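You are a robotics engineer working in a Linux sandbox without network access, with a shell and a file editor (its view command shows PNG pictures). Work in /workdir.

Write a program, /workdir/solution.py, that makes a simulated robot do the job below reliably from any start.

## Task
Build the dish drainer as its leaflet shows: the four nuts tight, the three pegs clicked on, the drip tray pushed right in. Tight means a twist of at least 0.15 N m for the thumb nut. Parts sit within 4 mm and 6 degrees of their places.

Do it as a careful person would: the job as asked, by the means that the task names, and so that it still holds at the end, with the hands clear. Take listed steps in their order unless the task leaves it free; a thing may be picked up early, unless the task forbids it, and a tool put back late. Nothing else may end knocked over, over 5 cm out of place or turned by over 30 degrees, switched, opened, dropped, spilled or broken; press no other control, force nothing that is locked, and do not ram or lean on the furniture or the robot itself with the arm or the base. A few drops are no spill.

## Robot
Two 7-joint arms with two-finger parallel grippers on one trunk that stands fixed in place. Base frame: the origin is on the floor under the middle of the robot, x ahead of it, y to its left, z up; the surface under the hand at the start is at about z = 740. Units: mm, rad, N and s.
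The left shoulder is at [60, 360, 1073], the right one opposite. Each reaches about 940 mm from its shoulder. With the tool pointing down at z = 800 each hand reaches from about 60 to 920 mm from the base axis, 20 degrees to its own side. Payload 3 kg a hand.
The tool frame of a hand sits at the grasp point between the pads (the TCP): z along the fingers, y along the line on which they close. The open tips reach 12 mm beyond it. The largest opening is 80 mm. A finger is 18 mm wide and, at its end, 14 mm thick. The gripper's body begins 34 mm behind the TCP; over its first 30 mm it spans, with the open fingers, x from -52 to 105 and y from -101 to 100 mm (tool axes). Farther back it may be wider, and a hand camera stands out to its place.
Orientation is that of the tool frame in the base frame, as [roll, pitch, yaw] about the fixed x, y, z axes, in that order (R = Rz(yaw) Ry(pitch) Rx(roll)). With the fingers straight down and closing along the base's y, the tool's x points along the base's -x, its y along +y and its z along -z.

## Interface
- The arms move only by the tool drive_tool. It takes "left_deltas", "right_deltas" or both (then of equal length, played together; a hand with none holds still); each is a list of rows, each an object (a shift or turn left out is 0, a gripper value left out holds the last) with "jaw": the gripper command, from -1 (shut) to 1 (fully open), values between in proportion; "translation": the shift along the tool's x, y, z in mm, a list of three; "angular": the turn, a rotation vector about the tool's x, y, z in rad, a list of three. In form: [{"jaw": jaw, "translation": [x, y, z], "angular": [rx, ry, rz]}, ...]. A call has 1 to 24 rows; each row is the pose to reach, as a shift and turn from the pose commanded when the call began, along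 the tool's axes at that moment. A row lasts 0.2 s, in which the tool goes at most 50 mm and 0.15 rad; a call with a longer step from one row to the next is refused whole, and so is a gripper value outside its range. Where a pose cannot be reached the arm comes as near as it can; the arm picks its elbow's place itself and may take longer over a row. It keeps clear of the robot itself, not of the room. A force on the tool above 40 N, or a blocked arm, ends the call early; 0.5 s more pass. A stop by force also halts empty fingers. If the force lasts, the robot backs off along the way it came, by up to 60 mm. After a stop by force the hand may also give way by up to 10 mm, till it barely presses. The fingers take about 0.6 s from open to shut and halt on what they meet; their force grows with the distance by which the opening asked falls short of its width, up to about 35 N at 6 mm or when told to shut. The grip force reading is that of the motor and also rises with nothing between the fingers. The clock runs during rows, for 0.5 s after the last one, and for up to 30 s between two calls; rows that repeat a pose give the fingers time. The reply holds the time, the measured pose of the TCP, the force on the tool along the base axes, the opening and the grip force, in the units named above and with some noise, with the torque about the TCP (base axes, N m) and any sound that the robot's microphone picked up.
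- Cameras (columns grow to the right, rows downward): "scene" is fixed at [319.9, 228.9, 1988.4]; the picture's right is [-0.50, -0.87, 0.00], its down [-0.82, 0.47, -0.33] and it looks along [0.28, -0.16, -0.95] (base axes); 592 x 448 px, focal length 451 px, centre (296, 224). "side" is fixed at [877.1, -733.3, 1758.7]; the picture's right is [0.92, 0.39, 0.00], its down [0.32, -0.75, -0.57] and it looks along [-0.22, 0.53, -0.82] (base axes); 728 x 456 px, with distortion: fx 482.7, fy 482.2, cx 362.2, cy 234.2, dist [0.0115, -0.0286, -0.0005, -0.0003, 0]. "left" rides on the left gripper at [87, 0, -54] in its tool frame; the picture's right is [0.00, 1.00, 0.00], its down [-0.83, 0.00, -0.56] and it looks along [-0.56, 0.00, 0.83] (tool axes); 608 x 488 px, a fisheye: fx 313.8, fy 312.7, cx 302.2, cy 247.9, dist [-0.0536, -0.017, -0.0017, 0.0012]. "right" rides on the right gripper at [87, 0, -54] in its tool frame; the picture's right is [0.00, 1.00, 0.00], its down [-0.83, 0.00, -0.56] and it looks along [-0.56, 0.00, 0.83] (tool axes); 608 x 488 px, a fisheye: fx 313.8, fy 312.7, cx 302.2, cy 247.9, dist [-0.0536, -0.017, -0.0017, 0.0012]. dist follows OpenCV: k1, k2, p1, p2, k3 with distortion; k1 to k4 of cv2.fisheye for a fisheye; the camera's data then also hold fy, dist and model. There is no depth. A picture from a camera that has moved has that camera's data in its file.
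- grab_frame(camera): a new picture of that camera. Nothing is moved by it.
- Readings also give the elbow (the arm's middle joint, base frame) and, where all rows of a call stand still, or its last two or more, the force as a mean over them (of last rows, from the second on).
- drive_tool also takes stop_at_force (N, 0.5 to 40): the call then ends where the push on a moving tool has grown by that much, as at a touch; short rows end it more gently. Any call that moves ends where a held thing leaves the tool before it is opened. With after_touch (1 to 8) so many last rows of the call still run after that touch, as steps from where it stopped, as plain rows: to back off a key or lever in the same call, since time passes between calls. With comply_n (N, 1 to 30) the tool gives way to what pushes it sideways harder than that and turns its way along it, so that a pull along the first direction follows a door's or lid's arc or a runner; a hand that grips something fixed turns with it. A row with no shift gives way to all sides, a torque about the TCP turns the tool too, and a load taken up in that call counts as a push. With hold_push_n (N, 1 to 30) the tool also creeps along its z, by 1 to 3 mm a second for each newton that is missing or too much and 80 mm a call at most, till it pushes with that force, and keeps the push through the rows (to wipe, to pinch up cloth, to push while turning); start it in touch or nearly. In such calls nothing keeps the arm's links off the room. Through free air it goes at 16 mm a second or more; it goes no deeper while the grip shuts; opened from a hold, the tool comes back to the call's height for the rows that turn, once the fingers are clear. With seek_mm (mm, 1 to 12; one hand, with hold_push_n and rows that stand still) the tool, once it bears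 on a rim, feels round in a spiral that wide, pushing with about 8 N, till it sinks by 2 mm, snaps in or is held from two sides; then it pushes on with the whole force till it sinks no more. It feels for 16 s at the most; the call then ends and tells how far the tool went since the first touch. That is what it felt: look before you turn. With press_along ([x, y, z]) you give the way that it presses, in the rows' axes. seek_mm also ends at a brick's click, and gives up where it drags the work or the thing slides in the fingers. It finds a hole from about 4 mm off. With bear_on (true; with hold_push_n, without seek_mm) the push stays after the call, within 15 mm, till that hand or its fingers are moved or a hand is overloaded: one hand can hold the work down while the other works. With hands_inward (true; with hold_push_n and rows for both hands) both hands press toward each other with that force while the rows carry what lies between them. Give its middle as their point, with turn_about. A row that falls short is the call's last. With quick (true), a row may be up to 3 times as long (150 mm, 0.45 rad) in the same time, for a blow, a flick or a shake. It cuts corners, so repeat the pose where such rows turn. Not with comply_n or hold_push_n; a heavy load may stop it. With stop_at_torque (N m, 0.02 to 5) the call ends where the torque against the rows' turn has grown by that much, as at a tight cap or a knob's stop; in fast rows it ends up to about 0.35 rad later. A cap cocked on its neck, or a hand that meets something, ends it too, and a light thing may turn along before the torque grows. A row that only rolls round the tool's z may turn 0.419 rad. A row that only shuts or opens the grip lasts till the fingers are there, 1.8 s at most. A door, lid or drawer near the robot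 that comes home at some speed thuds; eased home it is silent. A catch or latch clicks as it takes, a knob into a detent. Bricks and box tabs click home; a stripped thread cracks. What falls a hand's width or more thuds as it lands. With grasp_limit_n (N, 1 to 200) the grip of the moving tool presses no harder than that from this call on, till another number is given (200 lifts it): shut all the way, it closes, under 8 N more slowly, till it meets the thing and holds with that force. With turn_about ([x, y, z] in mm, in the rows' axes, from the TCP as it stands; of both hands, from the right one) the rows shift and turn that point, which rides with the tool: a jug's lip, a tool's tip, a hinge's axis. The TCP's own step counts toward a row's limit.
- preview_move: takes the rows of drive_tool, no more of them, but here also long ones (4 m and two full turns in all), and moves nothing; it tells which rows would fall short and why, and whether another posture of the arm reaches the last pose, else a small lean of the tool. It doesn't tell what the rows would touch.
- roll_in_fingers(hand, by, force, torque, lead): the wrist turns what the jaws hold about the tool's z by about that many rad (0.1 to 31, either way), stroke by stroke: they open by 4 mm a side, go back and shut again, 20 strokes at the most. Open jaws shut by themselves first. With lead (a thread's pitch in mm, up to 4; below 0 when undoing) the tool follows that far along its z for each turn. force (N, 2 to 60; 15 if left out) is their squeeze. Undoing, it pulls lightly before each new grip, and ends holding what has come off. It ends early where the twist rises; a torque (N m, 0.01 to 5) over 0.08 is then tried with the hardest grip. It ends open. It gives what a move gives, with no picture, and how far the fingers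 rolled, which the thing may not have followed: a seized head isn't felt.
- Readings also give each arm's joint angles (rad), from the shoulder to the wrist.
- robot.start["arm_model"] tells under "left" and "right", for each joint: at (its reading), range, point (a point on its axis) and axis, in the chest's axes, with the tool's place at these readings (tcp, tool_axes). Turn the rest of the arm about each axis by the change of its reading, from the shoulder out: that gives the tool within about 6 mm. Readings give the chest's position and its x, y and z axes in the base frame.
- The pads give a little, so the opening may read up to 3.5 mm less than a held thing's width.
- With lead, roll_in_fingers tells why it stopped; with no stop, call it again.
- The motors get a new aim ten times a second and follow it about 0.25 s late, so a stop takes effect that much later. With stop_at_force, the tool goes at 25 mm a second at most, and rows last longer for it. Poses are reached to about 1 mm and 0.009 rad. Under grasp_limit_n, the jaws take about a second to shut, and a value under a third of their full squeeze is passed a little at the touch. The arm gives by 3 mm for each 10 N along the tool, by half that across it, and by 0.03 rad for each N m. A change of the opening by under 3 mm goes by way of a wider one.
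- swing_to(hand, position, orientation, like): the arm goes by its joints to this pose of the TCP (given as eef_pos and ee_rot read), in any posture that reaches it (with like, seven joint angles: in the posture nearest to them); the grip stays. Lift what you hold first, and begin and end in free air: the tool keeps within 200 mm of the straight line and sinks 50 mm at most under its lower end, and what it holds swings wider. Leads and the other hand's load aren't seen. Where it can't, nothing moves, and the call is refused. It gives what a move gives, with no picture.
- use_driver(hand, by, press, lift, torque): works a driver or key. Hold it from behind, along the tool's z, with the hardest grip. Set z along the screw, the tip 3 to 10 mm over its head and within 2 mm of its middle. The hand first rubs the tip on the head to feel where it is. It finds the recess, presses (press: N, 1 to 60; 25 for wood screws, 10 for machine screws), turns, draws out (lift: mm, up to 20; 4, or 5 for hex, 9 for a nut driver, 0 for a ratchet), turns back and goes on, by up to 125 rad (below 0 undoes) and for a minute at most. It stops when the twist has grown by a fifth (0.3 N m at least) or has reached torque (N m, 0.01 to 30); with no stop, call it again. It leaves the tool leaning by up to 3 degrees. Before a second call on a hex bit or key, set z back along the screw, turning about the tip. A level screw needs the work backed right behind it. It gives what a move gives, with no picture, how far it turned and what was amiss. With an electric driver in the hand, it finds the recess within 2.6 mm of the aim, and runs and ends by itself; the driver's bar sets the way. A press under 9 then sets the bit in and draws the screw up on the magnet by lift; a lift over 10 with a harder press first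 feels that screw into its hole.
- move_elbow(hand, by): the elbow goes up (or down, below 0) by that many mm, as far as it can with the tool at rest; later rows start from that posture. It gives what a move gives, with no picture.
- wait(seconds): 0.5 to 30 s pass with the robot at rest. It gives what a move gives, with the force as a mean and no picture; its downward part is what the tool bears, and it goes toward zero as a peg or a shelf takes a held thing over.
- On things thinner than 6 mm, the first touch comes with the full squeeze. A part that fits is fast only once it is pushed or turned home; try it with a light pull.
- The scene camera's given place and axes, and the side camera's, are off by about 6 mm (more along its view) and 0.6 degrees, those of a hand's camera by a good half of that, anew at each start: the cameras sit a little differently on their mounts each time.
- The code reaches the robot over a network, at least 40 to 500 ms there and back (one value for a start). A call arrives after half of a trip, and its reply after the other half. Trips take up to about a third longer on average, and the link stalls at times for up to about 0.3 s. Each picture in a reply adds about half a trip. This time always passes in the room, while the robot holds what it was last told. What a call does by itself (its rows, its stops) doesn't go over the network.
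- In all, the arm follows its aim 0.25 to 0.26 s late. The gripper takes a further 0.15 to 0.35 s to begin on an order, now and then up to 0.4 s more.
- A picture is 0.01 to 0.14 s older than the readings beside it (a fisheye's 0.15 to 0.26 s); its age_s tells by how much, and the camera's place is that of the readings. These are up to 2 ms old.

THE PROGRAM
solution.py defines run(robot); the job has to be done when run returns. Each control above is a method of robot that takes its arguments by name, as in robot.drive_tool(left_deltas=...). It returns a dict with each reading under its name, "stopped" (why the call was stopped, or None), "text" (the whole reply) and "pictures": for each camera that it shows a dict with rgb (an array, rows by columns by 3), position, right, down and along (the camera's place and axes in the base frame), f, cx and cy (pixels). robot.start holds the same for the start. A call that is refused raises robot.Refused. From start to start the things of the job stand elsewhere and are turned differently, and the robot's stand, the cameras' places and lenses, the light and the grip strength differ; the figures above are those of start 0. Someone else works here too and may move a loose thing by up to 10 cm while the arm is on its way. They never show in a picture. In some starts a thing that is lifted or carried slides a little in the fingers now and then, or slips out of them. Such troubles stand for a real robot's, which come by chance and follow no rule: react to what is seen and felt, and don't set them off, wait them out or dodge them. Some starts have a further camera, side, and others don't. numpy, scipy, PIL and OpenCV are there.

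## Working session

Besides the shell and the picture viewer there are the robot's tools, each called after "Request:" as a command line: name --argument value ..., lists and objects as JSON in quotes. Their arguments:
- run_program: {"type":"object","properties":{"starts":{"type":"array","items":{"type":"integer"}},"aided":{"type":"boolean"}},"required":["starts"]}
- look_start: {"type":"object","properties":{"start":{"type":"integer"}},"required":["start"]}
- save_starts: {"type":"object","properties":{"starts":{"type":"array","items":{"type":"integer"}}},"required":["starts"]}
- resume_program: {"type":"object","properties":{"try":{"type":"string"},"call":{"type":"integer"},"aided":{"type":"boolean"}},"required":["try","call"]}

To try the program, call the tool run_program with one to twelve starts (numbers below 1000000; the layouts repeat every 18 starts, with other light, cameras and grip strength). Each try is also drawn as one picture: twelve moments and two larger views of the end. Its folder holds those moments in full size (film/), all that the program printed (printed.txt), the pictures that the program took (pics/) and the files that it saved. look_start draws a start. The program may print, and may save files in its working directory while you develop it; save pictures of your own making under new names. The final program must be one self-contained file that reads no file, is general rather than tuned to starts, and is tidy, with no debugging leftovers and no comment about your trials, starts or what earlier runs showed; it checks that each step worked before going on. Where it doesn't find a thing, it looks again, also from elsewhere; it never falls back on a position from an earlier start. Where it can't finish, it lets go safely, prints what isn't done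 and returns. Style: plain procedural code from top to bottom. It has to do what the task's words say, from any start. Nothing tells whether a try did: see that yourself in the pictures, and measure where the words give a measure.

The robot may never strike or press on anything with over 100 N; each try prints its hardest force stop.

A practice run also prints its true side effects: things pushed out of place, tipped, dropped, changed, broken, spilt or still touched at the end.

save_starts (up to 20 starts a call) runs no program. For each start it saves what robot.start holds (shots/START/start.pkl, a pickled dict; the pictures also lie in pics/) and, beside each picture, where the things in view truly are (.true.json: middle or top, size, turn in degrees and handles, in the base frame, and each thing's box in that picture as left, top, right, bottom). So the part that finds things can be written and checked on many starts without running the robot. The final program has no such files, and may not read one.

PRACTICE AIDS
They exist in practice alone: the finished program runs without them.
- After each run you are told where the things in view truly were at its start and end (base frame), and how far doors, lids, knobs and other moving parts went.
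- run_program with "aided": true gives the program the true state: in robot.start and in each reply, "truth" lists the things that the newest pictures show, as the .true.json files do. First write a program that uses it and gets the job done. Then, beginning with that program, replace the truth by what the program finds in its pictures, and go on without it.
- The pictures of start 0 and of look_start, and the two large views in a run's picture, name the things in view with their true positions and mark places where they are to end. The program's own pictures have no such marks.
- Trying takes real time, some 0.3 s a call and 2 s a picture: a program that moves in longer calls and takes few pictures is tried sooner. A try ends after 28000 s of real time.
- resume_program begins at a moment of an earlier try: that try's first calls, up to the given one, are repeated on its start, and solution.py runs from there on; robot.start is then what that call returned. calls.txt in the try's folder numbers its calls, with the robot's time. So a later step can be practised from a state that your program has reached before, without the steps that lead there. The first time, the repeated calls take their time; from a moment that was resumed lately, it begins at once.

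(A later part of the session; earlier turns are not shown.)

Request:
run_program --starts '[12,3,1,8]' --aided true

```text
start 12: the program ran to its end; ended at 775 s after 317 calls; force stops 3, the hardest at 49 N; side effects: drainer nut3 on the floor; picture: runs/023_start12/film.png
truly, at the start (base frame, mm): drainer frame middle [502.0, -79.0, 776.0], turned -22.0 degrees; drainer drip tray middle [383.0, 348.0, 760.0], turned -92.0 degrees; square post middle [641.0, -340.0, 831.0], turned -90.0 degrees; square post middle [640.0, -430.0, 831.0], turned -90.0 degrees; square post middle [721.0, -340.0, 831.0], turned -90.0 degrees; square post middle [720.0, -430.0, 831.0], turned -90.0 degrees; upper basket middle [624.0, 340.0, 774.0], turned -92.0 degrees; drainer cutlery cup middle [523.0, -349.0, 798.0], turned 154.0 degrees; thumb nut middle [337.0, -292.0, 757.0], turned -147.0 degrees; thumb nut middle [322.0, -405.0, 757.0], turned -170.0 degrees; thumb nut middle [391.0, -450.0, 757.0], turned -177.0 degrees; thumb nut middle [448.0, -595.0, 749.0], turned -39.0 degrees; glass peg middle [425.0, -354.0, 779.0], turned -164.0 degrees; glass peg middle [445.0, -432.0, 779.0], turned 44.0 degrees; glass peg middle [507.0, -461.0, 779.0], turned -176.0 degrees; parts board middle [540.0, -409.0, 759.0], turned -90.0 degrees
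truly, at the end (base frame, mm): drainer frame middle [570.0, -220.0, 781.0], turned 170.0 degrees; drainer drip tray middle [638.0, -103.0, 752.0], turned -168.0 degrees; square post middle [441.0, -283.0, 854.0], turned -100.0 degrees; square post middle [471.0, -115.0, 854.0], turned 170.0 degrees; square post middle [717.0, -333.0, 866.0], turned 80.0 degrees; square post middle [747.0, -165.0, 866.0], turned 170.0 degrees; upper basket middle [624.0, 344.0, 774.0], turned -92.0 degrees; drainer cutlery cup middle [424.0, -195.0, 806.0], turned 170.0 degrees; thumb nut middle [291.0, -469.0, 757.0], turned -145.0 degrees; thumb nut middle [281.0, -582.0, 757.0], turned -168.0 degrees; thumb nut middle [352.0, -625.0, 757.0], turned -175.0 degrees; thumb nut middle [444.0, -1420.0, 10.0], turned 34.0 degrees; glass peg middle [381.0, -527.0, 779.0], turned -162.0 degrees; glass peg middle [405.0, -604.0, 779.0], turned 46.0 degrees; glass peg middle [468.0, -631.0, 779.0], turned -174.0 degrees; parts board middle [504.0, 344.0, 744.0], turned -92.0 degrees
0.2 -0.   0.3] y0 tilt 0
 610.8 #250  regard same 0.12 ERR [ 14.9 -26.4   6.3] y-21 tilt 6
 610.8 #250  drainer NOT SEEN 1
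 610.8 #250  LOCATE DRAINER
 621.3 #254  drainer NOT SEEN 2
 621.3 #254  FIND AGAIN frame
Setback: the left hand did not get to its place (None).
 624.5 #255  RECOVER
 626.3 #256    ! drive_tool stopped in row 5 (left hand): the force on the tool passed its limit at 49 N (the readings are from after the stop); the commanded pose is now the measured one [] [511.2 -41.6 964.8] [ 0.4  1.3 -0.7]
Setback: the left hand did not get to its place (stopped in row 5 (left hand): the force on the tool passed its limit at 49 N (the readings are from after the stop); the commanded pose is now the measured one).
 626.3 #256  RECOVER
 628.4 #257    ! drive_tool stopped in row 7 (left hand): the force on the tool passed its limit at 44 N (the readings are from after the stop); the commanded pose is now the measured one [] [532.1   3.  964.9] [-0.3 -0.3  0.1]
Setback: the left hand did not get to its place (stopped in row 7 (left hand): the force on the tool passed its limit at 44 N (the readings are from after the stop); the commanded pose is now the measured one).
 628.4 #257  RECOVER
 630.6 #258    ! drive_tool stopped in row 6 (left hand): the force on the tool passed its limit at 44 N (the readings are from after the stop); the commanded pose is now the measured one [] [551.4  52.7 963.9] [ 0.4  0.3 -3.1]
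Setback: the left hand did not get to its place (stopped in row 6 (left hand): the force on the tool passed its limit at 44 N (the readings are from after the stop); the commanded pose is now the measured one).
 630.6 #258  RECOVER
 647.3 #266    lowered [-0.1  0.3  0.7] y0.1 t[-0.2  0. ] [-0.9  0.7 -2.7] True
 658.9 #272  located basket [633.5 342.8 748.1] y-92.0 t[0.1 0. ] 1.00 ERR [0.  0.1 0.4] y0 tilt 0
 675.1 #280  closed left basket cost 0.3 pitch 8 w 2.9 path 0
 678.0 #282  regard [-0.3  0.7 -0.1] y0.1 t[0.  0.1] 0.96 ERR [ 0.2  0.  -0.1] y0 tilt 1
 685.2 #285  regard [-0.   0.1 -0.2] y0.1 t[-0.2  0.1] 0.95 ERR [0.1 0.  0.6] y0 tilt 0
 685.2 #285  drainer NOT SEEN 1
 685.2 #285  LOCATE DRAINER
 695.3 #289  drainer NOT SEEN 2
 695.3 #289  FIND AGAIN frame
 716.7 #297  ! drive_tool  ['heard: thud'] [633.2 -93.6 956. ] [ 3.6  4.5 -2.1]
Setback: the left hand did not get to its place (None).
Not done: basket, peg, peg, peg, nut, nut, nut, nut
 747.7 #306  RECOVER
 765.9 #314    lowered [-0.3 -0.4  0.6] y-0.1 t[-0.  -0.4] [ 1.8 -0.8  0. ] True

start 3: the program ran to its end; ended at 1304 s after 512 calls; force stops 0; side effects: none; picture: runs/023_start3/film.png
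truly, at the start (base frame, mm): drainer frame middle [578.0, -35.0, 776.0], turned 26.0 degrees; drainer drip tray middle [454.0, 377.0, 760.0], turned -85.0 degrees; square post middle [689.0, -295.0, 831.0], turned -90.0 degrees; square post middle [689.0, -385.0, 831.0], turned -90.0 degrees; square post middle [769.0, -295.0, 831.0], turned -90.0 degrees; square post middle [769.0, -385.0, 831.0], turned -90.0 degrees; upper basket middle [694.0, 397.0, 774.0], turned -85.0 degrees; drainer cutlery cup middle [669.0, -464.0, 798.0], turned -3.0 degrees; thumb nut middle [377.0, -276.0, 757.0], turned 175.0 degrees; thumb nut middle [389.0, -329.0, 757.0], turned -32.0 degrees; thumb nut middle [317.0, -305.0, 749.0], turned -75.0 degrees; thumb nut middle [393.0, -398.0, 757.0], turned 98.0 degrees; glass peg middle [504.0, -253.0, 779.0], turned -75.0 degrees; glass peg middle [489.0, -360.0, 779.0], turned -90.0 degrees; glass peg middle [513.0, -422.0, 779.0], turned -117.0 degrees; parts board middle [589.0, -365.0, 759.0], turned -90.0 degrees
truly, at the end (base frame, mm): drainer frame middle [578.0, -27.0, 776.0], turned -72.0 degrees; drainer drip tray middle [555.0, -5.0, 752.0], turned -72.0 degrees; square post middle [694.0, -106.0, 854.0], turned -162.0 degrees; square post middle [532.0, -160.0, 853.0], turned -72.0 degrees; square post middle [445.0, 107.0, 853.0], turned -72.0 degrees; square post middle [760.0, -444.0, 754.0], turned 96.0 degrees; upper basket middle [694.0, 397.0, 774.0], turned -85.0 degrees; drainer cutlery cup middle [624.0, -166.0, 807.0], turned 107.0 degrees; thumb nut middle [405.0, -280.0, 757.0], turned 170.0 degrees; thumb nut middle [412.0, -334.0, 757.0], turned -37.0 degrees; thumb nut middle [317.0, -305.0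, 749.0], turned -75.0 degrees; thumb nut middle [410.0, -403.0, 757.0], turned 92.0 degrees; glass peg middle [534.0, -269.0, 779.0], turned -80.0 degrees; glass peg middle [509.0, -374.0, 779.0], turned -95.0 degrees; glass peg middle [527.0, -438.0, 779.0], turned -123.0 degrees; parts board middle [575.0, 387.0, 744.0], turned -85.0 degrees
347  lowered [-0.3 -0.2  0.2] y0.0 t[-0.1  0.1] [ 0.9 -0.2  0. ] True
 879.5 #353  drainer [ 0.1  0.1 -0. ] y0.1 t[0. 0.] 2
 879.5 #353  on seat post [ 0.2  0.  -0.8] y177.0 t[0. 0.] ERR [ 0.1 -0.4 -2. ] y-3 tilt 0
 879.5 #353  == mount post
 892.8 #359  FIND AGAIN post
 905.8 #365  found post ['[875.6 100.4 744.2] y44.0 t[ 0.9 89. ]']
 915.2 #369  FIND AGAIN post
 940.2 #379  found post ['[879.  133.3 750.8] y95.0 t[ 1.5 88.4]']
 951.2 #383  located post [872.3 138.3 759.1] y92.0 t[ 3.2 86. ] 0.64 ERR [183.  327.6 -98.4] y-16 tilt 0
 965.5 #388  FIND AGAIN post
 978.9 #394  found post ['[ 793.6 -335.3  747.3] y-0.3 t[-0.1  0.1]']
 990.5 #398  located post [ 793.4 -334.7  747.3] y-4.0 t[ 0.1 -0.1] 0.69 ERR [ 0.6  0.2 -0.2] y1 tilt 0
1000.9 #403  closed right post cost 0.2 pitch 0 w 11.6 path 1
1004.6 #405  regard same 0.86 ERR [ 0.4 -0.3 -0.5] y0 tilt 0
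1010.4 #407  regard same 0.74 ERR [ 0.3  0.4 -0.6] y0 tilt 0
1010.4 #407  drainer [ 0.4 -0.   0. ] y-0.1 t[0. 0.] 1
1022.2 #413  lowered [0.3 0.2 0.2] y0.1 t[-0.  -0.1] [-0.8 -0.7 -0.3] True
1032.9 #419  drainer [-0.3 -0.4  0. ] y0.0 t[0. 0.] 2
1032.9 #419  on seat post [-0.1  0.1 -0. ] y90.3 t[0. 0.] ERR [ 0.  -0.1 -0.2] y0 tilt 0
1032.9 #419  == mount post
1046.1 #424  FIND AGAIN post
1070.1 #434  found post ['[879.6  93.6 749.5] y101.7 t[ 0.9 89.1]']
1081.1 #438  located post [880.1  97.4 749.3] y93.4 t[-0.1 88.8] 0.60 ERR [ 186.   286.9 -103. ] y-15 tilt 0
Setback: the post is out of reach.
1081.1 #438  RECOVER
1092.4 #443  located post [877.6  99.  751.3] y90.2 t[ 1.1 88.9] 0.60 ERR [ 185.1  288.5 -102.6] y-18 tilt 0
Setback: the post is out of reach.
1092.4 #443  RECOVER
1103.6 #448  located post [880.   98.  749.5] y97.6 t[ 0.4 89.1] 0.63 ERR [ 186.6  287.5 -103.3] y-10 tilt 0
Setback: the post is out of reach.
1103.6 #448  RECOVER
1115.0 #453  FIND AGAIN post
1159.6 #468  found post ['[878.4  99.4 751.1] y88.0 t[ 0.9 89. ]']
1182.3 #472  located post [881.   97.1 747.8] y103.5 t[ 0.6 89.1] 0.61 ERR [ 187.8  286.6 -105.1] y-4 tilt 0
Setback: the post is out of reach.
1182.3 #472  RECOVER
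1193.7 #477  FIND AGAIN post
1238.7 #491  found post ['[875.  263.3 747.1] y-55.8 t[ -0.4 -89. ]']
1254.8 #496  FIND AGAIN post
1278.3 #506  found post ['[881.1 289.5 752.3] y-85.3 t[ -1.1 -88.9]']
1294.5 #510  located post [881.9 123.2 747.4] y99.8 t[-1.8 86. ] 0.62 ERR [ 185.4  312.5 -101.5] y-8 tilt 0
Setback: the post is out of reach.
Not done: basket, peg, peg, peg, nut, nut, nut, nut, post
1294.5 #510  RECOVER

start 1: the program ran to its end; ended at 1118 s after 401 calls; force stops 0; side effects: none; picture: runs/023_start1/film.png
truly, at the start (base frame, mm): drainer frame middle [579.0, -3.0, 776.0], turned -13.0 degrees; drainer drip tray middle [450.0, 382.0, 760.0], turned -175.0 degrees; square post middle [689.0, -245.0, 831.0], turned -90.0 degrees; square post middle [689.0, -335.0, 831.0], turned -90.0 degrees; square post middle [769.0, -245.0, 831.0], turned -90.0 degrees; square post middle [769.0, -335.0, 831.0], turned -90.0 degrees; upper basket middle [699.0, 413.0, 774.0], turned -89.0 degrees; drainer cutlery cup middle [615.0, -283.0, 798.0], turned 130.0 degrees; thumb nut middle [399.0, -262.0, 757.0], turned 88.0 degrees; thumb nut middle [331.0, -300.0, 749.0], turned 85.0 degrees; thumb nut middle [441.0, -389.0, 757.0], turned -65.0 degrees; thumb nut middle [531.0, -519.0, 749.0], turned 27.0 degrees; glass peg middle [506.0, -245.0, 779.0], turned 178.0 degrees; glass peg middle [516.0, -304.0, 779.0], turned 77.0 degrees; glass peg middle [497.0, -363.0, 779.0], turned 5.0 degrees; parts board middle [589.0, -315.0, 759.0], turned -90.0 degrees
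truly, at the end (base frame, mm): drainer frame middle [579.0, -13.0, 776.0], turned -82.0 degrees; drainer drip tray middle [454.0, 496.0, 760.0], turned 0.0 degrees; square post middle [689.0, -245.0, 831.0], turned -90.0 degrees; square post middle [689.0, -335.0, 831.0], turned -90.0 degrees; square post middle [769.0, -245.0, 831.0], turned -90.0 degrees; square post middle [769.0, -335.0, 831.0], turned -90.0 degrees; upper basket middle [699.0, 413.0, 774.0], turned -89.0 degrees; drainer cutlery cup middle [615.0, -283.0, 798.0], turned 130.0 degrees; thumb nut middle [399.0, -262.0, 757.0], turned 88.0 degrees; thumb nut middle [331.0, -300.0, 749.0], turned 85.0 degrees; thumb nut middle [441.0, -389.0, 757.0], turned -65.0 degrees; thumb nut middle [531.0, -519.0, 749.0], turned 27.0 degrees; glass peg middle [506.0, -245.0, 779.0], turned 178.0 degrees; glass peg middle [516.0, -304.0, 779.0], turned 77.0 degrees; glass peg middle [497.0, -363.0, 779.0], turned 5.0 degrees; parts board middle [579.0, 411.0, 744.0], turned -89.0 degrees
  regard [ 1.6  0.5 -2.7] y-0.1 t[0.5 0.5] 0.95 ERR [ 1.2  0.8 -1.8] y0 tilt 2
 637.5 #228  regard same 0.31 ERR [ 0.3 -1.3 -0.9] y0 tilt 1
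 637.5 #228  drainer NOT SEEN 1
 637.5 #228  LOCATE DRAINER
 648.7 #232  drainer NOT SEEN 2
 648.7 #232  FIND AGAIN frame
 775.8 #275  ! drive_tool  ['heard: thud'] [ 469.3  400.  1005. ] [-0.1 -0.2 -0.3]
 810.9 #287  found frame ['[574.5  15.2 739.1] y-82.3 t[ 0.1 -0.1]']
 826.6 #292  drainer [0.3 0.4 0. ] y-0.0 t[0. 0.] 2
 836.5 #295  regard same 0.04 ERR [ -94.1 -510.4    7.3] y-82 tilt 0
 836.5 #295  drainer NOT SEEN 1
 858.2 #304  drainer [-0.1 -0.1  0. ] y0.0 t[0. 0.] 2
 858.2 #304  on seat tray NOT SEEN ERR [ -14.  -499.2   -8.8] y-82 tilt 0
 882.2 #311  pushed None left [0. 1. 0.] y0.0 t[0. 0.]
 891.8 #315  drainer [-0.1  0.   0. ] y-0.0 t[0. 0.] 2
 891.8 #315  on seat tray NOT SEEN ERR [ 106.  -482.8   -8.8] y-82 tilt 0
 910.1 #322  pushed None left [0. 1. 0.] y0.0 t[0. 0.]
 919.8 #326  drainer [-0.   0.1  0. ] y0.0 t[0. 0.] 2
 919.8 #326  on seat tray NOT SEEN ERR [ 106.  -482.8   -8.8] y-82 tilt 0
 937.6 #332  pushed None left [-0.  1.  0.] y0.0 t[0. 0.]
Setback: the tray does not go right in.
 937.6 #332  RECOVER
 950.5 #338  drainer [ 0.  -0.2  0. ] y0.0 t[0. 0.] 2
 950.5 #338  on seat tray NOT SEEN ERR [ 105.8 -482.8   -8.8] y-82 tilt 0
 967.6 #344  pushed None left [-0.  1.  0.] y-0.0 t[0. 0.]
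 976.9 #348  drainer [-0.3 -0.1 -0. ] y-0.0 t[0. 0.] 2
 976.9 #348  on seat tray NOT SEEN ERR [ 105.6 -482.5   -8.8] y-82 tilt 0
 994.7 #354  pushed None left [0. 1. 0.] y-0.0 t[0. 0.]
1004.3 #358  drainer [ 0.4  0.1 -0. ] y-0.0 t[0. 0.] 2
1004.3 #358  on seat tray NOT SEEN ERR [ 105.8 -482.9   -8.8] y-82 tilt 0
1021.9 #364  pushed None left [-0.  1.  0.] y0.0 t[0. 0.]
Setback: the tray does not go right in.
1021.9 #364  RECOVER
1034.6 #370  drainer [ 0.1 -0.1  0. ] y-0.0 t[0. 0.] 2
1034.6 #370  on seat tray NOT SEEN ERR [ 105.7 -483.    -8.8] y-82 tilt 0
1052.2 #376  pushed None left [-0.  1.  0.] y-0.0 t[0. 0.]
1061.9 #380  drainer [-0.1  0.4  0. ] y0.0 t[0. 0.] 2
1061.9 #380  on seat tray NOT SEEN ERR [ 106.1 -482.8   -8.8] y-82 tilt 0
1079.6 #386  pushed None left [0. 1. 0.] y0.0 t[0. 0.]
1089.5 #390  drainer [-0.1 -0.1  0. ] y0.0 t[0. 0.] 2
1089.5 #390  on seat tray NOT SEEN ERR [ 105.9 -482.8   -8.8] y-82 tilt 0
1107.1 #396  pushed None left [-0.  1.  0.] y0.0 t[0. 0.]
Setback: the tray does not go right in.
Not done: basket, cup, post, post, post, post, peg, peg, peg, nut, nut, nut, nut
1107.1 #396  RECOVER

start 8: the program crashed; ended at 920 s after 355 calls; force stops 0; side effects: drainer tray on the floor; drainer nut0 on the floor; drainer nut1 on the floor; drainer nut3 on the floor; drainer post3 is still touched; picture: runs/023_start8/film.png
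truly, at the start (base frame, mm): drainer frame middle [690.0, 51.0, 776.0], turned -5.0 degrees; drainer drip tray middle [479.0, 441.0, 760.0], turned -97.0 degrees; square post middle [739.0, -295.0, 831.0], turned -90.0 degrees; square post middle [739.0, -385.0, 831.0], turned -90.0 degrees; square post middle [819.0, -295.0, 831.0], turned -90.0 degrees; square post middle [819.0, -385.0, 831.0], turned -90.0 degrees; upper basket middle [759.0, 365.0, 774.0], turned -90.0 degrees; drainer cutlery cup middle [792.0, -131.0, 790.0], turned 55.0 degrees; thumb nut middle [393.0, -202.0, 749.0], turned -26.0 degrees; thumb nut middle [392.0, -361.0, 749.0], turned 139.0 degrees; thumb nut middle [449.0, -400.0, 757.0], turned -57.0 degrees; thumb nut middle [430.0, -542.0, 749.0], turned -6.0 degrees; glass peg middle [515.0, -296.0, 779.0], turned 167.0 degrees; glass peg middle [524.0, -340.0, 779.0], turned 140.0 degrees; glass peg middle [508.0, -408.0, 779.0], turned -27.0 degrees; parts board middle [639.0, -365.0, 759.0], turned -90.0 degrees
truly, at the end (base frame, mm): drainer frame middle [360.0, -117.0, 762.0], turned -18.0 degrees; drainer drip tray middle [454.0, -629.0, 12.0], turned -101.0 degrees; square post middle [446.0, -83.0, 892.0], turned 78.0 degrees; square post middle [411.0, -244.0, 847.0], turned -18.0 degrees; square post middle [195.0, -1.0, 796.0], turned 162.0 degrees; square post middle [162.0, -161.0, 753.0], turned -102.0 degrees; upper basket middle [420.0, 502.0, 774.0], turned 7.0 degrees; drainer cutlery cup middle [474.0, -166.0, 838.0], turned 162.0 degrees; thumb nut middle [-390.0, -341.0, 10.0], turned -150.0 degrees; thumb nut middle [298.0, -550.0, 10.0], turned -145.0 degrees; thumb nut middle [453.0, -608.0, 757.0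], turned -36.0 degrees; glass peg middle [478.0, -489.0, 779.0], turned -173.0 degrees; glass peg middle [502.0, -527.0, 779.0], turned 161.0 degrees; glass peg middle [511.0, -596.0, 779.0], turned -7.0 degrees; parts board middle [619.0, -511.0, 759.0], turned -69.0 degrees
hort by 6.0 mm and 0.0 rad)'] [ 358.7 -263.   979.7] [-0.5  0.6  1.3]
Setback: a move was refused: row 1 steps farther than a row can; nothing moved.
 906.7 #349  RECOVER
 911.8 #350    ! drive_tool  ['left hand out of reach, approached as far as the arm can: row 1 (row 1: the arm would meet the other arm; short by 6.0 mm and 0.0 rad)'] [ 358.7 -263.   979.7] [ 1.   0.6 -0.2]
Setback: a move was refused: row 1 steps farther than a row can; nothing moved.
Not done: basket, peg, peg, peg, nut, nut, nut, nut
 911.8 #351  RECOVER
 916.6 #352    ! drive_tool  ['left hand out of reach, approached as far as the arm can: row 1 (row 1: the arm would meet the other arm; short by 7.0 mm and 0.0 rad)'] [ 358.7 -263.   979.7] [-0.2  0.2  0.3]
a move was refused: row 1 steps farther than a row can; nothing moved
 919.3 #354  ! drive_tool  ['left hand out of reach, approached as far as the arm can: row 1 (row 1: the arm would meet the other arm; short by 5.0 mm and 0.0 rad)'] [ 358.7 -263.   979.7] [ 0.1  0.4 -0.8]
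Traceback (most recent call last):
  File "solution.py", line 563, in call
    S['reading'] = getattr(S['robot'], name)(**arguments)
                   ~~~~~~~~~~~~~~~~~~~~~~~~~^^^^^^^^^^^^^
Refused: row 1 steps farther than a row can; nothing moved

During handling of the above exception, another exception occurred:

Traceback (most recent call last):
  File "solution.py", line 1586, in run
    park()
    ~~~~^^
  File "solution.py", line 676, in park
    travel(S['hand'], placed(pointing(0), PARKED * [1, SIDE[S['hand']], 1]))
    ~~~~~~^^^^^^^^^^^^^^^^^^^^^^^^^^^^^^^^^^^^^^^^^^^^^^^^^^^^^^^^^^^^^^^^^^
  File "solution.py", line 659, in travel
    stopped = drive(hand, leg, width)
  File "solution.py", line 587, in drive
    stopped = call('drive_tool', **{hand + '_deltas': rows}, **options)
  File "solution.py", line 1613, in g
    try: r = f(*a, **k)
             ~^^^^^^^^^
  File "solution.py", line 565, in call
    raise Trouble('a move was refused: %s' % refusal)
<run_path>.Trouble: a move was refused: row 1 steps farther than a row can; nothing moved
```

```bash
cd /workdir; cut -c1-200 runs/023_start12/printed.txt | head -125
```

```text
   0.0 #0  == survey
  80.1 #35  calibrated [476.3 -68.7 739.8] y-22.1 t[0. 0.] {'right': array([ 1.6,  0.7,  3.3, -0.9,  6.7,  1.2]), 'left': array([ 0.9, -1. , -5.6, -9.5, -3.2,  1.6])}
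  80.1 #35  found basket ['[632.6 339.7 748. ] y-92.0 t[0.1 0. ]']
  80.1 #35  found tray ['[399.7 348.1 749.9] y88.0 t[-0.2  0.1]']
  80.1 #35  found cup ['[ 522.5 -349.3  748.2] y-24.8 t[ 0. -0.]']
  80.1 #35  found post ['[ 640.6 -340.1  747.8] y2.0 t[0.3 0. ]', '[ 640.1 -430.4  747.8] y1.0 t[0.3 0.3]', '[ 720.6 -340.7  747.8] y89.9 t[0.1 0.2]', '[ 720.8 -431.3  747.8] y-1.7 t[-0.3  0.6]']
  80.1 #35  found peg ['[ 445.1 -431.9  747.8] y0.0 t[0. 0.]', '[ 424.8 -353.5  747.8] y0.0 t[0. 0.]', '[ 506.9 -461.2  747.8] y0.0 t[0. 0.]']
 112.4 #41  found nut ['[ 322.6 -405.   747.8] y0.0 t[0. 0.]', '[ 337.1 -291.9  747.8] y0.0 t[0. 0.]', '[ 391.2 -450.6  747.8] y0.0 t[0. 0.]', '[ 448.6 -595.3  739.8] y0.0 t[0. 0.]']
 112.4 #41  == place_frame
 112.4 #41  site [570.  -42.  739.8] y-90.0 t[0. 0.] []
 124.1 #45  located frame [476.  -68.6 740.2] y-22.1 t[0.1 0.1] 0.99 ERR [ 0.5 -0.3  0.2] y-0 tilt 0
 134.5 #49  closed right frame cost 0.3 pitch 12 w 3.8 path 0
 138.9 #51  regard [  0.1  11.8 -17.6] y-0.1 t[ -0.1 -13.1] 0.91 ERR [ 0.1 -0.3  0.6] y-0 tilt 13
 164.2 #60  located frame [568.3 -42.1 740.2] y-90.1 t[0.1 0.1] 0.97 ERR [ 0.3 -0.6  0.2] y-0 tilt 0
 164.2 #60  == fit_tray
 181.5 #67  located tray [399.3 348.1 749.4] y-92.1 t[0. 0.] 0.97 ERR [0.3 0.6 1.4] y-0 tilt 0
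 194.9 #72  closed left tray cost 1.0 pitch 18 w 2.7 path 0
 197.7 #74  regard [-1.3  0.8 -1.3] y-0.0 t[ 1.6 -0.6] 0.97 ERR [0.6 1.1 2.3] y0 tilt 2
 206.6 #78  regard [ 0.5  0.3 -3.3] y-0.1 t[-0.9  1. ] 0.88 ERR [2.1 1.  0.7] y-0 tilt 1
 206.6 #78  drainer NOT SEEN 1
 206.6 #78  LOCATE DRAINER
 219.5 #83  drainer [0.1 0.3 0. ] y-0.1 t[0. 0.] 2
 228.2 #86  regard [ 0.2 -0.6 -1.3] y-0.2 t[-0.1  0.6] 0.89 ERR [ 1.8  1.  -0.7] y-1 tilt 1
 228.2 #86  drainer NOT SEEN 1
 252.4 #97  drainer [-0.4 -0.1  0. ] y0.1 t[0. 0.] 2
 252.4 #97  on seat tray [   1.4 -146.     0. ] y0.3 t[0. 0.] ERR [ 0.6  0.7 -0.2] y0 tilt 0
 274.3 #104  pushed True left [0.  0.4 0. ] y-0.0 t[0. 0.]
 274.3 #104  == mount cup
 289.0 #110  located cup [ 522.9 -349.3  747.9] y-25.4 t[-0.   0.2] 0.92 ERR [-0.2 -0.1 -0.1] y1 tilt 0
 300.1 #114  closed right cup cost 0.3 pitch 0 w 56.1 path 0
 304.2 #116  regard [-0.6  0.1 -0.2] y-0.1 t[ 0.4 -0.6] 0.89 ERR [ 0.4 -0.5  0.1] y0 tilt 0
 309.7 #118  regard [-0.   0.   0.6] y-0.0 t[0. 0.] 0.76 ERR [-0.1  0.4 -0.1] y-0 tilt 0
 309.7 #118  drainer [ 0.3 -0.2  0. ] y-0.1 t[0. 0.] 1
 318.9 #121  lowered [ 0.6 -0.5  1.2] y-0.0 t[ 0.  -0.1] [-0.5  0.1  0. ] True
 329.6 #127  drainer [ 0.2 -0.3  0. ] y0.0 t[0. 0.] 2
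 329.6 #127  on seat cup [-0.3  0.4  1. ] y179.9 t[0. 0.] ERR [ 0.3 -0.3  0.4] y-0 tilt 0
 329.6 #127  == mount post
 339.8 #131  located post [ 640.6 -430.   747.8] y-0.2 t[-0.3 -0. ] 0.75 ERR [ 0.1 -0.   0.3] y-0 tilt 0
 356.4 #139  closed right post cost 1.3 pitch 0 w 11.5 path 3
 360.1 #141  regard same 0.82 ERR [-0.1 -0.3 -0.1] y-0 tilt 0
 364.4 #143  regard same 0.94 ERR [ 0.4 -0.   0. ] y-0 tilt 0
 364.4 #143  drainer [ 0.1  0.2 -0. ] y-0.1 t[0. 0.] 1
 376.6 #149  lowered [-0.4 -0.6 -0.1] y-0.3 t[-0.1 -0.2] [ 0.3 -0.6  0.4] True
 387.5 #155  drainer [-0.3  0.1  0. ] y0.1 t[0. 0.] 2
 387.5 #155  on seat post [-0.  -0.4 -0.2] y179.8 t[0. 0.] ERR [-0.3  0.   0.1] y-0 tilt 0
 387.5 #155  == mount post
 396.2 #159  located post [ 641.1 -339.9  747.8] y1.2 t[-0.1  0.2] 0.59 ERR [-0.   0.4  0.3] y1 tilt 0
 409.4 #166  closed right post cost 0.1 pitch 0 w 11.6 path 1
 413.1 #168  regard same 0.85 ERR [-0.   0.3 -0.1] y0 tilt 0
 417.9 #170  regard same 0.72 ERR [ 0.3  0.2 -0.2] y-0 tilt 0
 417.9 #170  drainer [ 0.7 -0.1  0. ] y0.2 t[0. 0.] 1
 427.6 #174  lowered [0.1 0.1 0. ] y0.2 t[-0. -0.] [-0.1  0.4  0.6] True
 438.2 #180  drainer [-0.4  0.2  0. ] y-0.2 t[0. 0.] 2
 438.2 #180  on seat post [-0.2 -0.3 -0.1] y178.0 t[0. 0.] ERR [ 0.1 -0.2  0.2] y-2 tilt 0
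 438.2 #180  == mount post
 446.5 #184  located post [ 720.9 -340.1  747.8] y-1.8 t[0. 0.] 0.69 ERR [-0.1 -0.1  0.3] y-2 tilt 0
 458.9 #188  closed right post cost 0.8 pitch 0 w 11.8 path 0
 462.6 #190  regard [-2.5  0.1  0.5] y-0.3 t[1.3 0.2] 0.92 ERR [0.4 1.  0.7] y0 tilt 0
 473.9 #193  regard same 0.89 ERR [0.5 0.  0.4] y-1 tilt 2
 473.9 #193  drainer [ 0.5 -0.4 -0. ] y-0.1 t[0. 0.] 1
 475.7 #195  regard same 0.90 ERR [ 0.6 -0.7 -0. ] y-0 tilt 1
 475.7 #195  drainer [ 0.1 -0.   0. ] y0.1 t[0. 0.] 1
 485.2 #201  lowered [-1.1 -0.  39.2] y-0.1 t[ 0.2 -0.1] [-0.1 -0.1 -0.3] True
 506.9 #202  ! drive_tool  ['the right tool went since the first touch: [0.7, 1.6, -0.4]'] [655.5  99.5 909.4] [0.07 0.35 3.5 ]
 517.7 #208  drainer [-0.7  0.5  0. ] y-0.3 t[0. 0.] 2
 517.7 #208  on seat post [-0.3  0.3 -0.3] y-90.0 t[0. 0.] ERR [-0.4 -0.3 -1. ] y-0 tilt 0
 517.7 #208  == mount post
 528.5 #212  located post [ 720.6 -430.3  747.8] y-1.1 t[0.1 0.1] 0.66 ERR [ 0.7 -0.1  0.3] y-1 tilt 0
 540.4 #218  closed right post cost 0.2 pitch 0 w 11.5 path 0
 544.2 #220  regard same 0.78 ERR [ 1.2 -0.2 -0.2] y-0 tilt 0
 550.1 #222  regard same 0.84 ERR [ 0.8  0.4 -0.5] y-0 tilt 0
 550.1 #222  drainer [0.1 0.6 0. ] y-0.1 t[0. 0.] 1
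 562.2 #228  lowered [-0.3  0.7  0.1] y-0.1 t[ 0.1 -0. ] [ 0.4 -0.5  0.8] True
 573.3 #234  drainer [-0.5 -0.3  0. ] y0.0 t[0. 0.] 2
 573.3 #234  on seat post [-0.4 -0.3 -0.1] y91.3 t[0. 0.] ERR [0.5 0.1 0.3] y1 tilt 0
 573.3 #234  == mount basket
 585.9 #239  located basket [632.8 340.  748.1] y-92.0 t[0.1 0.1] 1.00 ERR [0.4 0.4 0.4] y-0 tilt 0
 600.5 #245  closed left basket cost 0.3 pitch 8 w 2.9 path 0
 603.4 #247  regard [0.7 0.9 0.2] y0.0 t[ 0.1 -0. ] 0.93 ERR [-0.2 -0.   0.3] y0 tilt 0
 610.8 #250  regard same 0.12 ERR [ 14.9 -26.4   6.3] y-21 tilt 6
 610.8 #250  drainer NOT SEEN 1
 610.8 #250  LOCATE DRAINER
 621.3 #254  drainer NOT SEEN 2
 621.3 #254  FIND AGAIN frame
Setback: the left hand did not get to its place (None).
 624.5 #255  RECOVER
 626.3 #256    ! drive_tool stopped in row 5 (left hand): the force on the tool passed its limit at 49 N (the readings are from after the stop); the commanded pose is now the measured one [] [511.2 -4
Setback: the left hand did not get to its place (stopped in row 5 (left hand): the force on the tool passed its limit at 49 N (the readings are from after the stop); the commanded pose is now the meas
 626.3 #256  RECOVER
 628.4 #257    ! drive_tool stopped in row 7 (left hand): the force on the tool passed its limit at 44 N (the readings are from after the stop); the commanded pose is now the measured one [] [532.1   
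Setback: the left hand did not get to its place (stopped in row 7 (left hand): the force on the tool passed its limit at 44 N (the readings are from after the stop); the commanded pose is now the meas
 628.4 #257  RECOVER
 630.6 #258    ! drive_tool stopped in row 6 (left hand): the force on the tool passed its limit at 44 N (the readings are from after the stop); the commanded pose is now the measured one [] [551.4  5
Setback: the left hand did not get to its place (stopped in row 6 (left hand): the force on the tool passed its limit at 44 N (the readings are from after the stop); the commanded pose is now the meas
 630.6 #258  RECOVER
 647.3 #266    lowered [-0.1  0.3  0.7] y0.1 t[-0.2  0. ] [-0.9  0.7 -2.7] True
 658.9 #272  located basket [633.5 342.8 748.1] y-92.0 t[0.1 0. ] 1.00 ERR [0.  0.1 0.4] y0 tilt 0
 675.1 #280  closed left basket cost 0.3 pitch 8 w 2.9 path 0
 678.0 #282  regard [-0.3  0.7 -0.1] y0.1 t[0.  0.1] 0.96 ERR [ 0.2  0.  -0.1] y0 tilt 1
 685.2 #285  regard [-0.   0.1 -0.2] y0.1 t[-0.2  0.1] 0.95 ERR [0.1 0.  0.6] y0 tilt 0
 685.2 #285  drainer NOT SEEN 1
 685.2 #285  LOCATE DRAINER
 695.3 #289  drainer NOT SEEN 2
 695.3 #289  FIND AGAIN frame
 716.7 #297  ! drive_tool  ['heard: thud'] [633.2 -93.6 956. ] [ 3.6  4.5 -2.1]
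Setback: the left hand did not get to its place (None).
Not done: basket, peg, peg, peg, nut, nut, nut, nut
 747.7 #306  RECOVER
 765.9 #314    lowered [-0.3 -0.4  0.6] y-0.1 t[-0.  -0.4] [ 1.8 -0.8  0. ] True
```

```bash
cd /workdir && cut -c1-200 runs/023_start1/printed.txt | head -75; grep -n "#27[0-9] " runs/023_start1/calls.log | cut -c1-330
```

```text
   0.0 #0  == survey
  73.9 #35  calibrated [550.7   4.2 739.2] y-12.9 t[0. 0.] {'right': array([-0.9,  2. , -1.7,  0.4,  2.7,  3.9]), 'left': array([-0.6, -2.1, -4.4, -7.4,  0.5, -3.4])}
  73.9 #35  found basket ['[706.9 413.6 746.9] y-88.9 t[ 0.1 -0.1]']
  73.9 #35  found tray ['[450.5 367.1 748.8] y-174.8 t[-0.3  0.8]']
  73.9 #35  found cup ['[ 614.6 -282.   747.7] y130.4 t[-0.1 -0.3]']
 102.3 #41  found post ['[ 688.7 -334.8  747.2] y-0.5 t[0.1 0.1]', '[ 768.5 -335.7  747. ] y-2.2 t[-0.1  0.4]', '[869.1 264.2 749. ] y99.6 t[-4.1 85.9]', '[ 688.7 -244.3  747.2] y0.7 t[-0.   0.2]']
 102.3 #41  found peg ['[ 505.4 -244.3  747.2] y0.0 t[0. 0.]', '[ 496.3 -362.5  747.2] y0.0 t[0. 0.]', '[ 515.3 -303.6  747.2] y0.0 t[0. 0.]']
 130.9 #47  found nut ['[ 398.6 -261.2  747.2] y0.0 t[0. 0.]', '[ 440.4 -388.4  747.2] y0.0 t[0. 0.]', '[ 330.4 -299.3  739.2] y0.0 t[0. 0.]', '[ 531.  -518.5  739.2] y0.0 t[0. 0.]']
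 130.9 #47  == place_frame
 130.9 #47  site [570.   14.  739.2] y-81.0 t[0. 0.] []
 169.2 #52  located frame [550.9   3.8 739.7] y-12.8 t[-0.2  0.1] 0.97 ERR [-0.5  0.5 -0.2] y0 tilt 0
 182.5 #60  closed right frame cost 0.2 pitch 12 w 4.1 path 0
 186.3 #62  regard [ -0.5 -18.3 -25. ] y-0.1 t[-0.2 18.6] 0.96 ERR [-0.8  0.5  0. ] y0 tilt 19
 211.7 #71  located frame [571.4  13.6 739.6] y-80.9 t[0.2 0. ] 0.99 ERR [-0.   0.4 -0.5] y0 tilt 0
 211.7 #71  == fit_tray
 225.1 #76  located tray [450.7 366.6 748.3] y-174.7 t[-0.6 -0.1] 0.90 ERR [-0.9  0.5  0.3] y0 tilt 0
 237.6 #82  closed left tray cost 1.0 pitch 0 w 2.6 path 0
 240.4 #84  regard [ 3.  -0.9 -3. ] y-0.2 t[-2.8  0.7] 0.77 ERR [-2.9  0.4 -1.8] y-0 tilt 1
 250.6 #88  regard same 0.26 ERR [ 0.3 -3.4 -0.6] y0 tilt 2
 250.6 #88  drainer NOT SEEN 1
 250.6 #88  LOCATE DRAINER
 261.6 #92  drainer NOT SEEN 2
 261.6 #92  FIND AGAIN frame
 383.4 #132  ! drive_tool  ['heard: thud'] [ 469.7  399.7 1006.3] [-0.1 -0.5  0.4]
Setback: a frame is nowhere to be seen.
 483.9 #161  RECOVER
 495.9 #164    lowered [-2.2  0.9 16. ] y-0.0 t[ 0.2 -0.2] [-0.5  0.4  1.5] True
 506.3 #170  FIND AGAIN tray
 522.2 #177  found tray ['[451.5 514.9 748.2] y-0.4 t[-0.3  0.4]']
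 532.3 #181  located tray [451.6 515.5 747.6] y-0.5 t[-0.1  0.5] 0.95 ERR [-0.5  1.6 -0.3] y-0 tilt 0
 547.1 #189  closed left tray cost 0.9 pitch 0 w 2.6 path 0
 549.9 #191  regard [ 1.8  0.4 -3.3] y-0.1 t[0.5 0.5] 0.93 ERR [ 1.3  0.7 -2. ] y-0 tilt 1
 559.3 #195  regard same 0.23 ERR [ 0.6 -1.2 -1.4] y0 tilt 1
 559.3 #195  drainer NOT SEEN 1
 559.3 #195  LOCATE DRAINER
 570.8 #199  drainer [-0.1 -0.   0. ] y-0.1 t[0. 0.] 2
 581.0 #203  regard [ 3.8 -0.5  0.3] y0.3 t[-1.6  0. ] 0.55 ERR [ 0.3 -5.  -1.6] y0 tilt 1
 581.0 #203  drainer NOT SEEN 1
 582.6 #205  regard [ 0.3 -0.   0.3] y-0.0 t[-0.3  0. ] 0.56 ERR [ 0.3 -4.7 -0.5] y0 tilt 1
 582.6 #205  drainer NOT SEEN 1
Setback: the tray does not go in between the legs.
 590.5 #208  RECOVER
 604.0 #212    lowered [-0.   0.7 -1.7] y0.0 t[-0.1 -0.2] [-0.36  0.1   3.27] True
 616.5 #218  located tray [446.1 517.3 747. ] y-0.8 t[0.  0.7] 0.92 ERR [-0.1  1.4 -0.8] y0 tilt 0
 626.3 #223  closed left tray cost 1.0 pitch 0 w 2.9 path 0
 629.1 #225  regard [ 1.6  0.5 -2.7] y-0.1 t[0.5 0.5] 0.95 ERR [ 1.2  0.8 -1.8] y0 tilt 2
 637.5 #228  regard same 0.31 ERR [ 0.3 -1.3 -0.9] y0 tilt 1
 637.5 #228  drainer NOT SEEN 1
 637.5 #228  LOCATE DRAINER
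 648.7 #232  drainer NOT SEEN 2
 648.7 #232  FIND AGAIN frame
 775.8 #275  ! drive_tool  ['heard: thud'] [ 469.3  400.  1005. ] [-0.1 -0.2 -0.3]
 810.9 #287  found frame ['[574.5  15.2 739.1] y-82.3 t[ 0.1 -0.1]']
 826.6 #292  drainer [0.3 0.4 0. ] y-0.0 t[0. 0.] 2
 836.5 #295  regard same 0.04 ERR [ -94.1 -510.4    7.3] y-82 tilt 0
 836.5 #295  drainer NOT SEEN 1
 858.2 #304  drainer [-0.1 -0.1  0. ] y0.0 t[0. 0.] 2
 858.2 #304  on seat tray NOT SEEN ERR [ -14.  -499.2   -8.8] y-82 tilt 0
 882.2 #311  pushed None left [0. 1. 0.] y0.0 t[0. 0.]
 891.8 #315  drainer [-0.1  0.   0. ] y-0.0 t[0. 0.] 2
 891.8 #315  on seat tray NOT SEEN ERR [ 106.  -482.8   -8.8] y-82 tilt 0
 910.1 #322  pushed None left [0. 1. 0.] y0.0 t[0. 0.]
 919.8 #326  drainer [-0.   0.1  0. ] y0.0 t[0. 0.] 2
 919.8 #326  on seat tray NOT SEEN ERR [ 106.  -482.8   -8.8] y-82 tilt 0
 937.6 #332  pushed None left [-0.  1.  0.] y0.0 t[0. 0.]
Setback: the tray does not go right in.
 937.6 #332  RECOVER
 950.5 #338  drainer [ 0.  -0.2  0. ] y0.0 t[0. 0.] 2
 950.5 #338  on seat tray NOT SEEN ERR [ 105.8 -482.8   -8.8] y-82 tilt 0
 967.6 #344  pushed None left [-0.  1.  0.] y-0.0 t[0. 0.]
 976.9 #348  drainer [-0.3 -0.1 -0. ] y-0.0 t[0. 0.] 2
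 976.9 #348  on seat tray NOT SEEN ERR [ 105.6 -482.5   -8.8] y-82 tilt 0
 994.7 #354  pushed None left [0. 1. 0.] y-0.0 t[0. 0.]
1004.3 #358  drainer [ 0.4  0.1 -0. ] y-0.0 t[0. 0.] 2
1004.3 #358  on seat tray NOT SEEN ERR [ 105.8 -482.9   -8.8] y-82 tilt 0
178: 767.8 #271 drive travel<look_round<find_again<locate_drainer<hover<start_tray drive_tool r 24 [146.9 -99.2  14. ] {}  [ 465.2  -85.  1025.6] F [-0.8  0.6  0.3] M [0.0, -0.03, 0.03] w 79.5 q [ 0.73 -0.12 -0.13  2.33 -0.02  0.93  0.44] e [  99. -336. 1393.]
179: 772.5 #273 drive travel<park<travel<look_round<find_again<locate_drainer drive_tool r 19 [  74.9 -337.1  -48.7] {}  [ 449.1 -430.  1074.3] F [ 0.2 -1.   0.5] M [-0.02, -0.01, -0.03] w 79.5 q [ 0.38 -0.54 -0.51  2.53 -0.29  1.11  0.06] e [ -19. -433. 1381.]
180: 773.5 #274 raise_elbow travel<park<travel<look_round<find_again<locate_drainer move_elbow r 0 [] {'hand': 'right', 'by': 21.047925170414373}  [ 449.3 -430.4 1074.2] F [-0.3  0.9  0.9] M [0.01, -0.01, -0.03] w 79.5 q [ 0.21 -0.5  -0.36  2.54 -0.2   1.09 -0.02] e [ -17. -404. 1386.]
181: 775.8 #275 drive travel<look_round<find_again<locate_drainer<hover<start_tray drive_tool l 8 [-19.7 -30.   69.3] {}  [ 469.3  400.  1005. ] F [-0.1 -0.2 -0.3] M [-0.02, 0.0, -0.03] w 80.1 q [ 0.23 -0.19 -0.31  2.41 -0.08  1.17 -0.03] e [  86.  380. 1398.]
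182: 780.3 #277 drive travel<look_round<find_again<locate_drainer<hover<start_tray drive_tool l 18 [-238.2  -45.7  -70.4] {}  [ 718.1  353.8 1012.3] F [-0.8  0.   0.7] M [0.01, 0.0, 0.0] w 80.1 q [ 0.2   0.44 -0.19  1.6  -0.08  1.2  -0.99] e [ 268.  335. 1322.]
183: 784.8 #279 drive travel<look_round<find_again<locate_drainer<hover<start_tray drive_tool l 18 [-47.1 -95.3  -6.9] {}  [ 659.   264.9 1010.9] F [-0.3  0.2 -0.5] M [0.0, -0.04, -0.03] w 80.1 q [ 0.36  0.27 -0.24  1.87  0.15  1.07  0.26] e [ 218.  321. 1356.]
```

```bash
cd /workdir && cut -c1-170 runs/023_start3/printed.txt | head -92 | tail -n 84
```

```text
 124.5 #45  == place_frame
 124.5 #45  site [570.    0.  739.3] y-72.0 t[0. 0.] []
 159.6 #49  located frame [552.7 -47.3 739.3] y26.4 t[0.1 0.1] 0.94 ERR [ 0.2  0.4 -0.8] y0 tilt 0
 172.0 #56  closed right frame cost 0.3 pitch 12 w 3.8 path 0
 175.6 #58  regard [ 0.2  3.8 -7.4] y-0.0 t[-0.3 -5.5] 0.97 ERR [ 1.1 -0.2 -0. ] y0 tilt 5
 201.4 #67  located frame [569.5   0.3 739.5] y-71.9 t[ 0.1 -0.1] 0.96 ERR [ 0.4  0.1 -0.6] y0 tilt 0
 201.4 #67  == fit_tray
 214.8 #73  located tray [470.  378.5 748.7] y-85.1 t[-0.3 -0.1] 0.90 ERR [0.  0.1 0.6] y-0 tilt 0
 228.5 #79  closed left tray cost 0.3 pitch 0 w 2.6 path 0
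 231.3 #81  regard [-0.5  1.5 -3.2] y-0.2 t[1.8 0.4] 0.94 ERR [1.8 0.3 0.8] y-0 tilt 1
 240.1 #84  regard [-0.3  0.7 -1. ] y0.1 t[0.4 0.2] 0.95 ERR [ 1.5  1.1 -0.3] y0 tilt 0
 240.1 #84  drainer NOT SEEN 1
 240.1 #84  LOCATE DRAINER
 253.2 #89  drainer [-0.2  0.3 -0. ] y-0.1 t[0. 0.] 2
 260.7 #92  regard [ 0.3 -0.2  0. ] y-0.1 t[ 0.  -0.1] 0.96 ERR [ 1.8  1.  -0.4] y-0 tilt 1
 260.7 #92  drainer NOT SEEN 1
 282.9 #103  drainer [1.2 1.1 0. ] y0.0 t[0. 0.] 2
 282.9 #103  on seat tray [  -1.4 -132.3    0. ] y0.2 t[0. 0.] ERR [ 0.7  0.2 -0.7] y0 tilt 0
 299.3 #108  pushed False left [  0.  -55.8   0. ] y0.0 t[0. 0.]
 308.2 #112  drainer [-0.3 -1.1  0. ] y0.2 t[0. 0.] 2
 308.2 #112  on seat tray [ -0.7 -49.8   0. ] y-0.1 t[0. 0.] ERR [ 0.3  0.9 -0.7] y0 tilt 0
 326.5 #118  pushed True left [0.  0.5 0. ] y-0.0 t[0. 0.]
 326.5 #118  == mount cup
 343.7 #124  located cup [ 669.5 -464.5  746.7] y-2.8 t[-0.1  0.6] 0.89 ERR [ 0.4  0.1 -1.3] y0 tilt 0
 359.0 #129  closed right cup cost 2.2 pitch 0 w 56.2 path 0
 363.1 #131  regard [-0.2  0.5 -0.1] y0.3 t[ 0.3 -1. ] 0.86 ERR [ 0.6 -0.6 -1.6] y0 tilt 0
 369.0 #133  regard [0.6 0.4 0.4] y-0.0 t[-1.  -0.4] 0.88 ERR [ 0.4  0.1 -1.1] y-0 tilt 0
 369.0 #133  drainer [-0.1  0.1  0. ] y-0.1 t[0. 0.] 1
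 379.0 #137  lowered [ 0.1 -0.5  1. ] y-0.1 t[ 0.1 -0.1] [-0.5  0.3 -0.3] True
 389.8 #143  drainer [-0.4 -0.4  0. ] y0.0 t[0. 0.] 2
 389.8 #143  on seat cup [1.3 0.9 0.5] y179.5 t[0. 0.] ERR [ 0.6  0.4 -0.6] y1 tilt 0
 389.8 #143  == mount post
 399.2 #147  located post [ 690.  -384.6  747.3] y-0.2 t[-0.2 -0.1] 0.71 ERR [ 0.6  0.3 -0.2] y-0 tilt 0
 414.4 #155  closed right post cost 1.3 pitch 0 w 11.5 path 3
 418.1 #157  regard same 0.68 ERR [-0.2  0.1 -0.5] y-0 tilt 0
 421.9 #159  regard same 0.88 ERR [ 0.2  0.  -0.2] y0 tilt 0
 421.9 #159  drainer [0.1 0.  0. ] y-0.0 t[0. 0.] 1
 433.3 #165  lowered [0.2 0.2 0.4] y0.0 t[0. 0.] [ 0.4  1.5 -0.2] True
 443.8 #171  drainer [ 0.4  0.2 -0. ] y-0.0 t[0. 0.] 2
 443.8 #171  on seat post [ 0.2 -0.   0.1] y-178.8 t[0. 0.] ERR [ 0.5  0.1 -0. ] y1 tilt 0
 443.8 #171  == mount post
 453.9 #175  FIND AGAIN post
 569.1 #219  found post ['[881.5 426.8 753.3] y-76.4 t[ -0.6 -89.1]']
 585.3 #223  FIND AGAIN post
 609.1 #235  found post ['[879.5 288.6 753.8] y-81.6 t[ -0.3 -89.3]']
 619.5 #239  located post [880.4 121.8 750. ] y92.4 t[ 0.6 89.3] 0.60 ERR [ 349.3  365.3 -102.5] y-16 tilt 0
 633.3 #244  located post [ 769.2 -384.5  747.3] y0.2 t[ 0.1 -0. ] 0.63 ERR [ 0.4  0.4 -0.2] y0 tilt 0
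 643.1 #249  closed right post cost 0.7 pitch 0 w 11.7 path 1
 646.7 #251  regard same 0.61 ERR [-0.1  0.7 -0.9] y1 tilt 0
 651.1 #253  regard [-87.5  -0.5  21.7] y-4.9 t[40.5  0.1] 0.74 ERR [ 0.4 -0.6 -8.4] y-5 tilt 35
 651.1 #253  drainer [-0.4  0.1  0. ] y0.0 t[0. 0.] 1
 655.9 #255  regard same 0.68 ERR [-1.7  5.  -7.2] y-5 tilt 5
 655.9 #255  drainer [-1.  -0.4  0. ] y0.1 t[0. 0.] 1
 665.0 #261  lowered [ 0.3 -0.  35.2] y-0.2 t[ 0.2 -0. ] [ 0.2 -0.7  0.2] True
 681.8 #262  ! drive_tool stopped in row 2 (right hand): it sank and bears again, or is held from two sides; the commanded pose is now the measured one ['the right tool w
 681.8 #263  regard same 0.51 ERR [-2.4  6.6 -7.7] y-5 tilt 3
 686.2 #266  regard [ 5.8 -0.3 -5. ] y-2.8 t[-4.5 -0.3] 0.75 ERR [ -2.    4.9 -12.5] y-8 tilt 4
 686.2 #266  drainer [-0.4 -0.   0. ] y-0.0 t[0. 0.] 1
 688.5 #268  regard same 0.74 ERR [ -1.3   4.4 -13.3] y-8 tilt 0
 688.5 #268  drainer [0.3 0.  0. ] y-0.0 t[0. 0.] 1
 698.1 #274  lowered [ 0.4 -0.7 30. ] y0.0 t[-0.   0.1] [0.4 0.1 0. ] True
 698.1 #275  regard [-5.1  0.7 13.9] y14.7 t[3.3 0.2] 0.85 ERR [-2.1  4.2  1.5] y7 tilt 0
 702.0 #278  regard same 0.63 ERR [-0.7  4.   1.5] y7 tilt 3
 702.0 #278  drainer [-0.1  0.1  0. ] y0.0 t[0. 0.] 1
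 710.8 #284  lowered [-0.9  0.1 40.3] y0.0 t[ 0.2 -0.2] [-0.1  0.1  0.3] True
 728.0 #285  ! drive_tool  ['the right tool went since the first touch: [-0.3, -0.2, -2.6]'] [ 695.4 -113.5  945.6] [-0.21 -0.29  4.35]
 728.0 #286  regard [ 6.6 -0.2  0.6] y2.0 t[-2.1  0. ] 0.74 ERR [-2.1  7.9  0.9] y8 tilt 3
Setback: the post does not go into its place.
 729.9 #287  RECOVER
 745.3 #294    lowered [ 0.7  0.6 -1.4] y0.0 t[0.  0.1] [-0.3  0.6 -0.3] True
 760.3 #301  FIND AGAIN post
 784.3 #311  found post ['[879.3  98.6 749.9] y94.7 t[ 0.8 89.1]']
 795.7 #315  located post [877.7  99.1 751.3] y81.3 t[ 2.6 87. ] 0.59 ERR [ 349.6  342.5 -103.8] y-27 tilt 0
 811.0 #321  FIND AGAIN post
 823.3 #327  found post ['[ 714.7 -327.7  747.3] y-5.3 t[-0.   0.2]']
 833.9 #331  located post [ 714.5 -327.1  747.3] y-4.9 t[ 0.  -0.1] 0.70 ERR [ 0.5 -0.2 -0.2] y0 tilt 0
 848.7 #337  closed right post cost 0.1 pitch 0 w 11.6 path 1
 852.4 #339  regard same 0.86 ERR [-0.2 -0.4 -0.7] y0 tilt 0
 856.6 #341  regard same 0.55 ERR [ 0.4  0.4 -1.3] y-0 tilt 0
 856.6 #341  drainer [0.8 0.1 0. ] y-0.1 t[0. 0.] 1
 868.6 #347  lowered [-0.3 -0.2  0.2] y0.0 t[-0.1  0.1] [ 0.9 -0.2  0. ] True
 879.5 #353  drainer [ 0.1  0.1 -0. ] y0.1 t[0. 0.] 2
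 879.5 #353  on seat post [ 0.2  0.  -0.8] y177.0 t[0. 0.] ERR [ 0.1 -0.4 -2. ] y-3 tilt 0
 879.5 #353  == mount post
```

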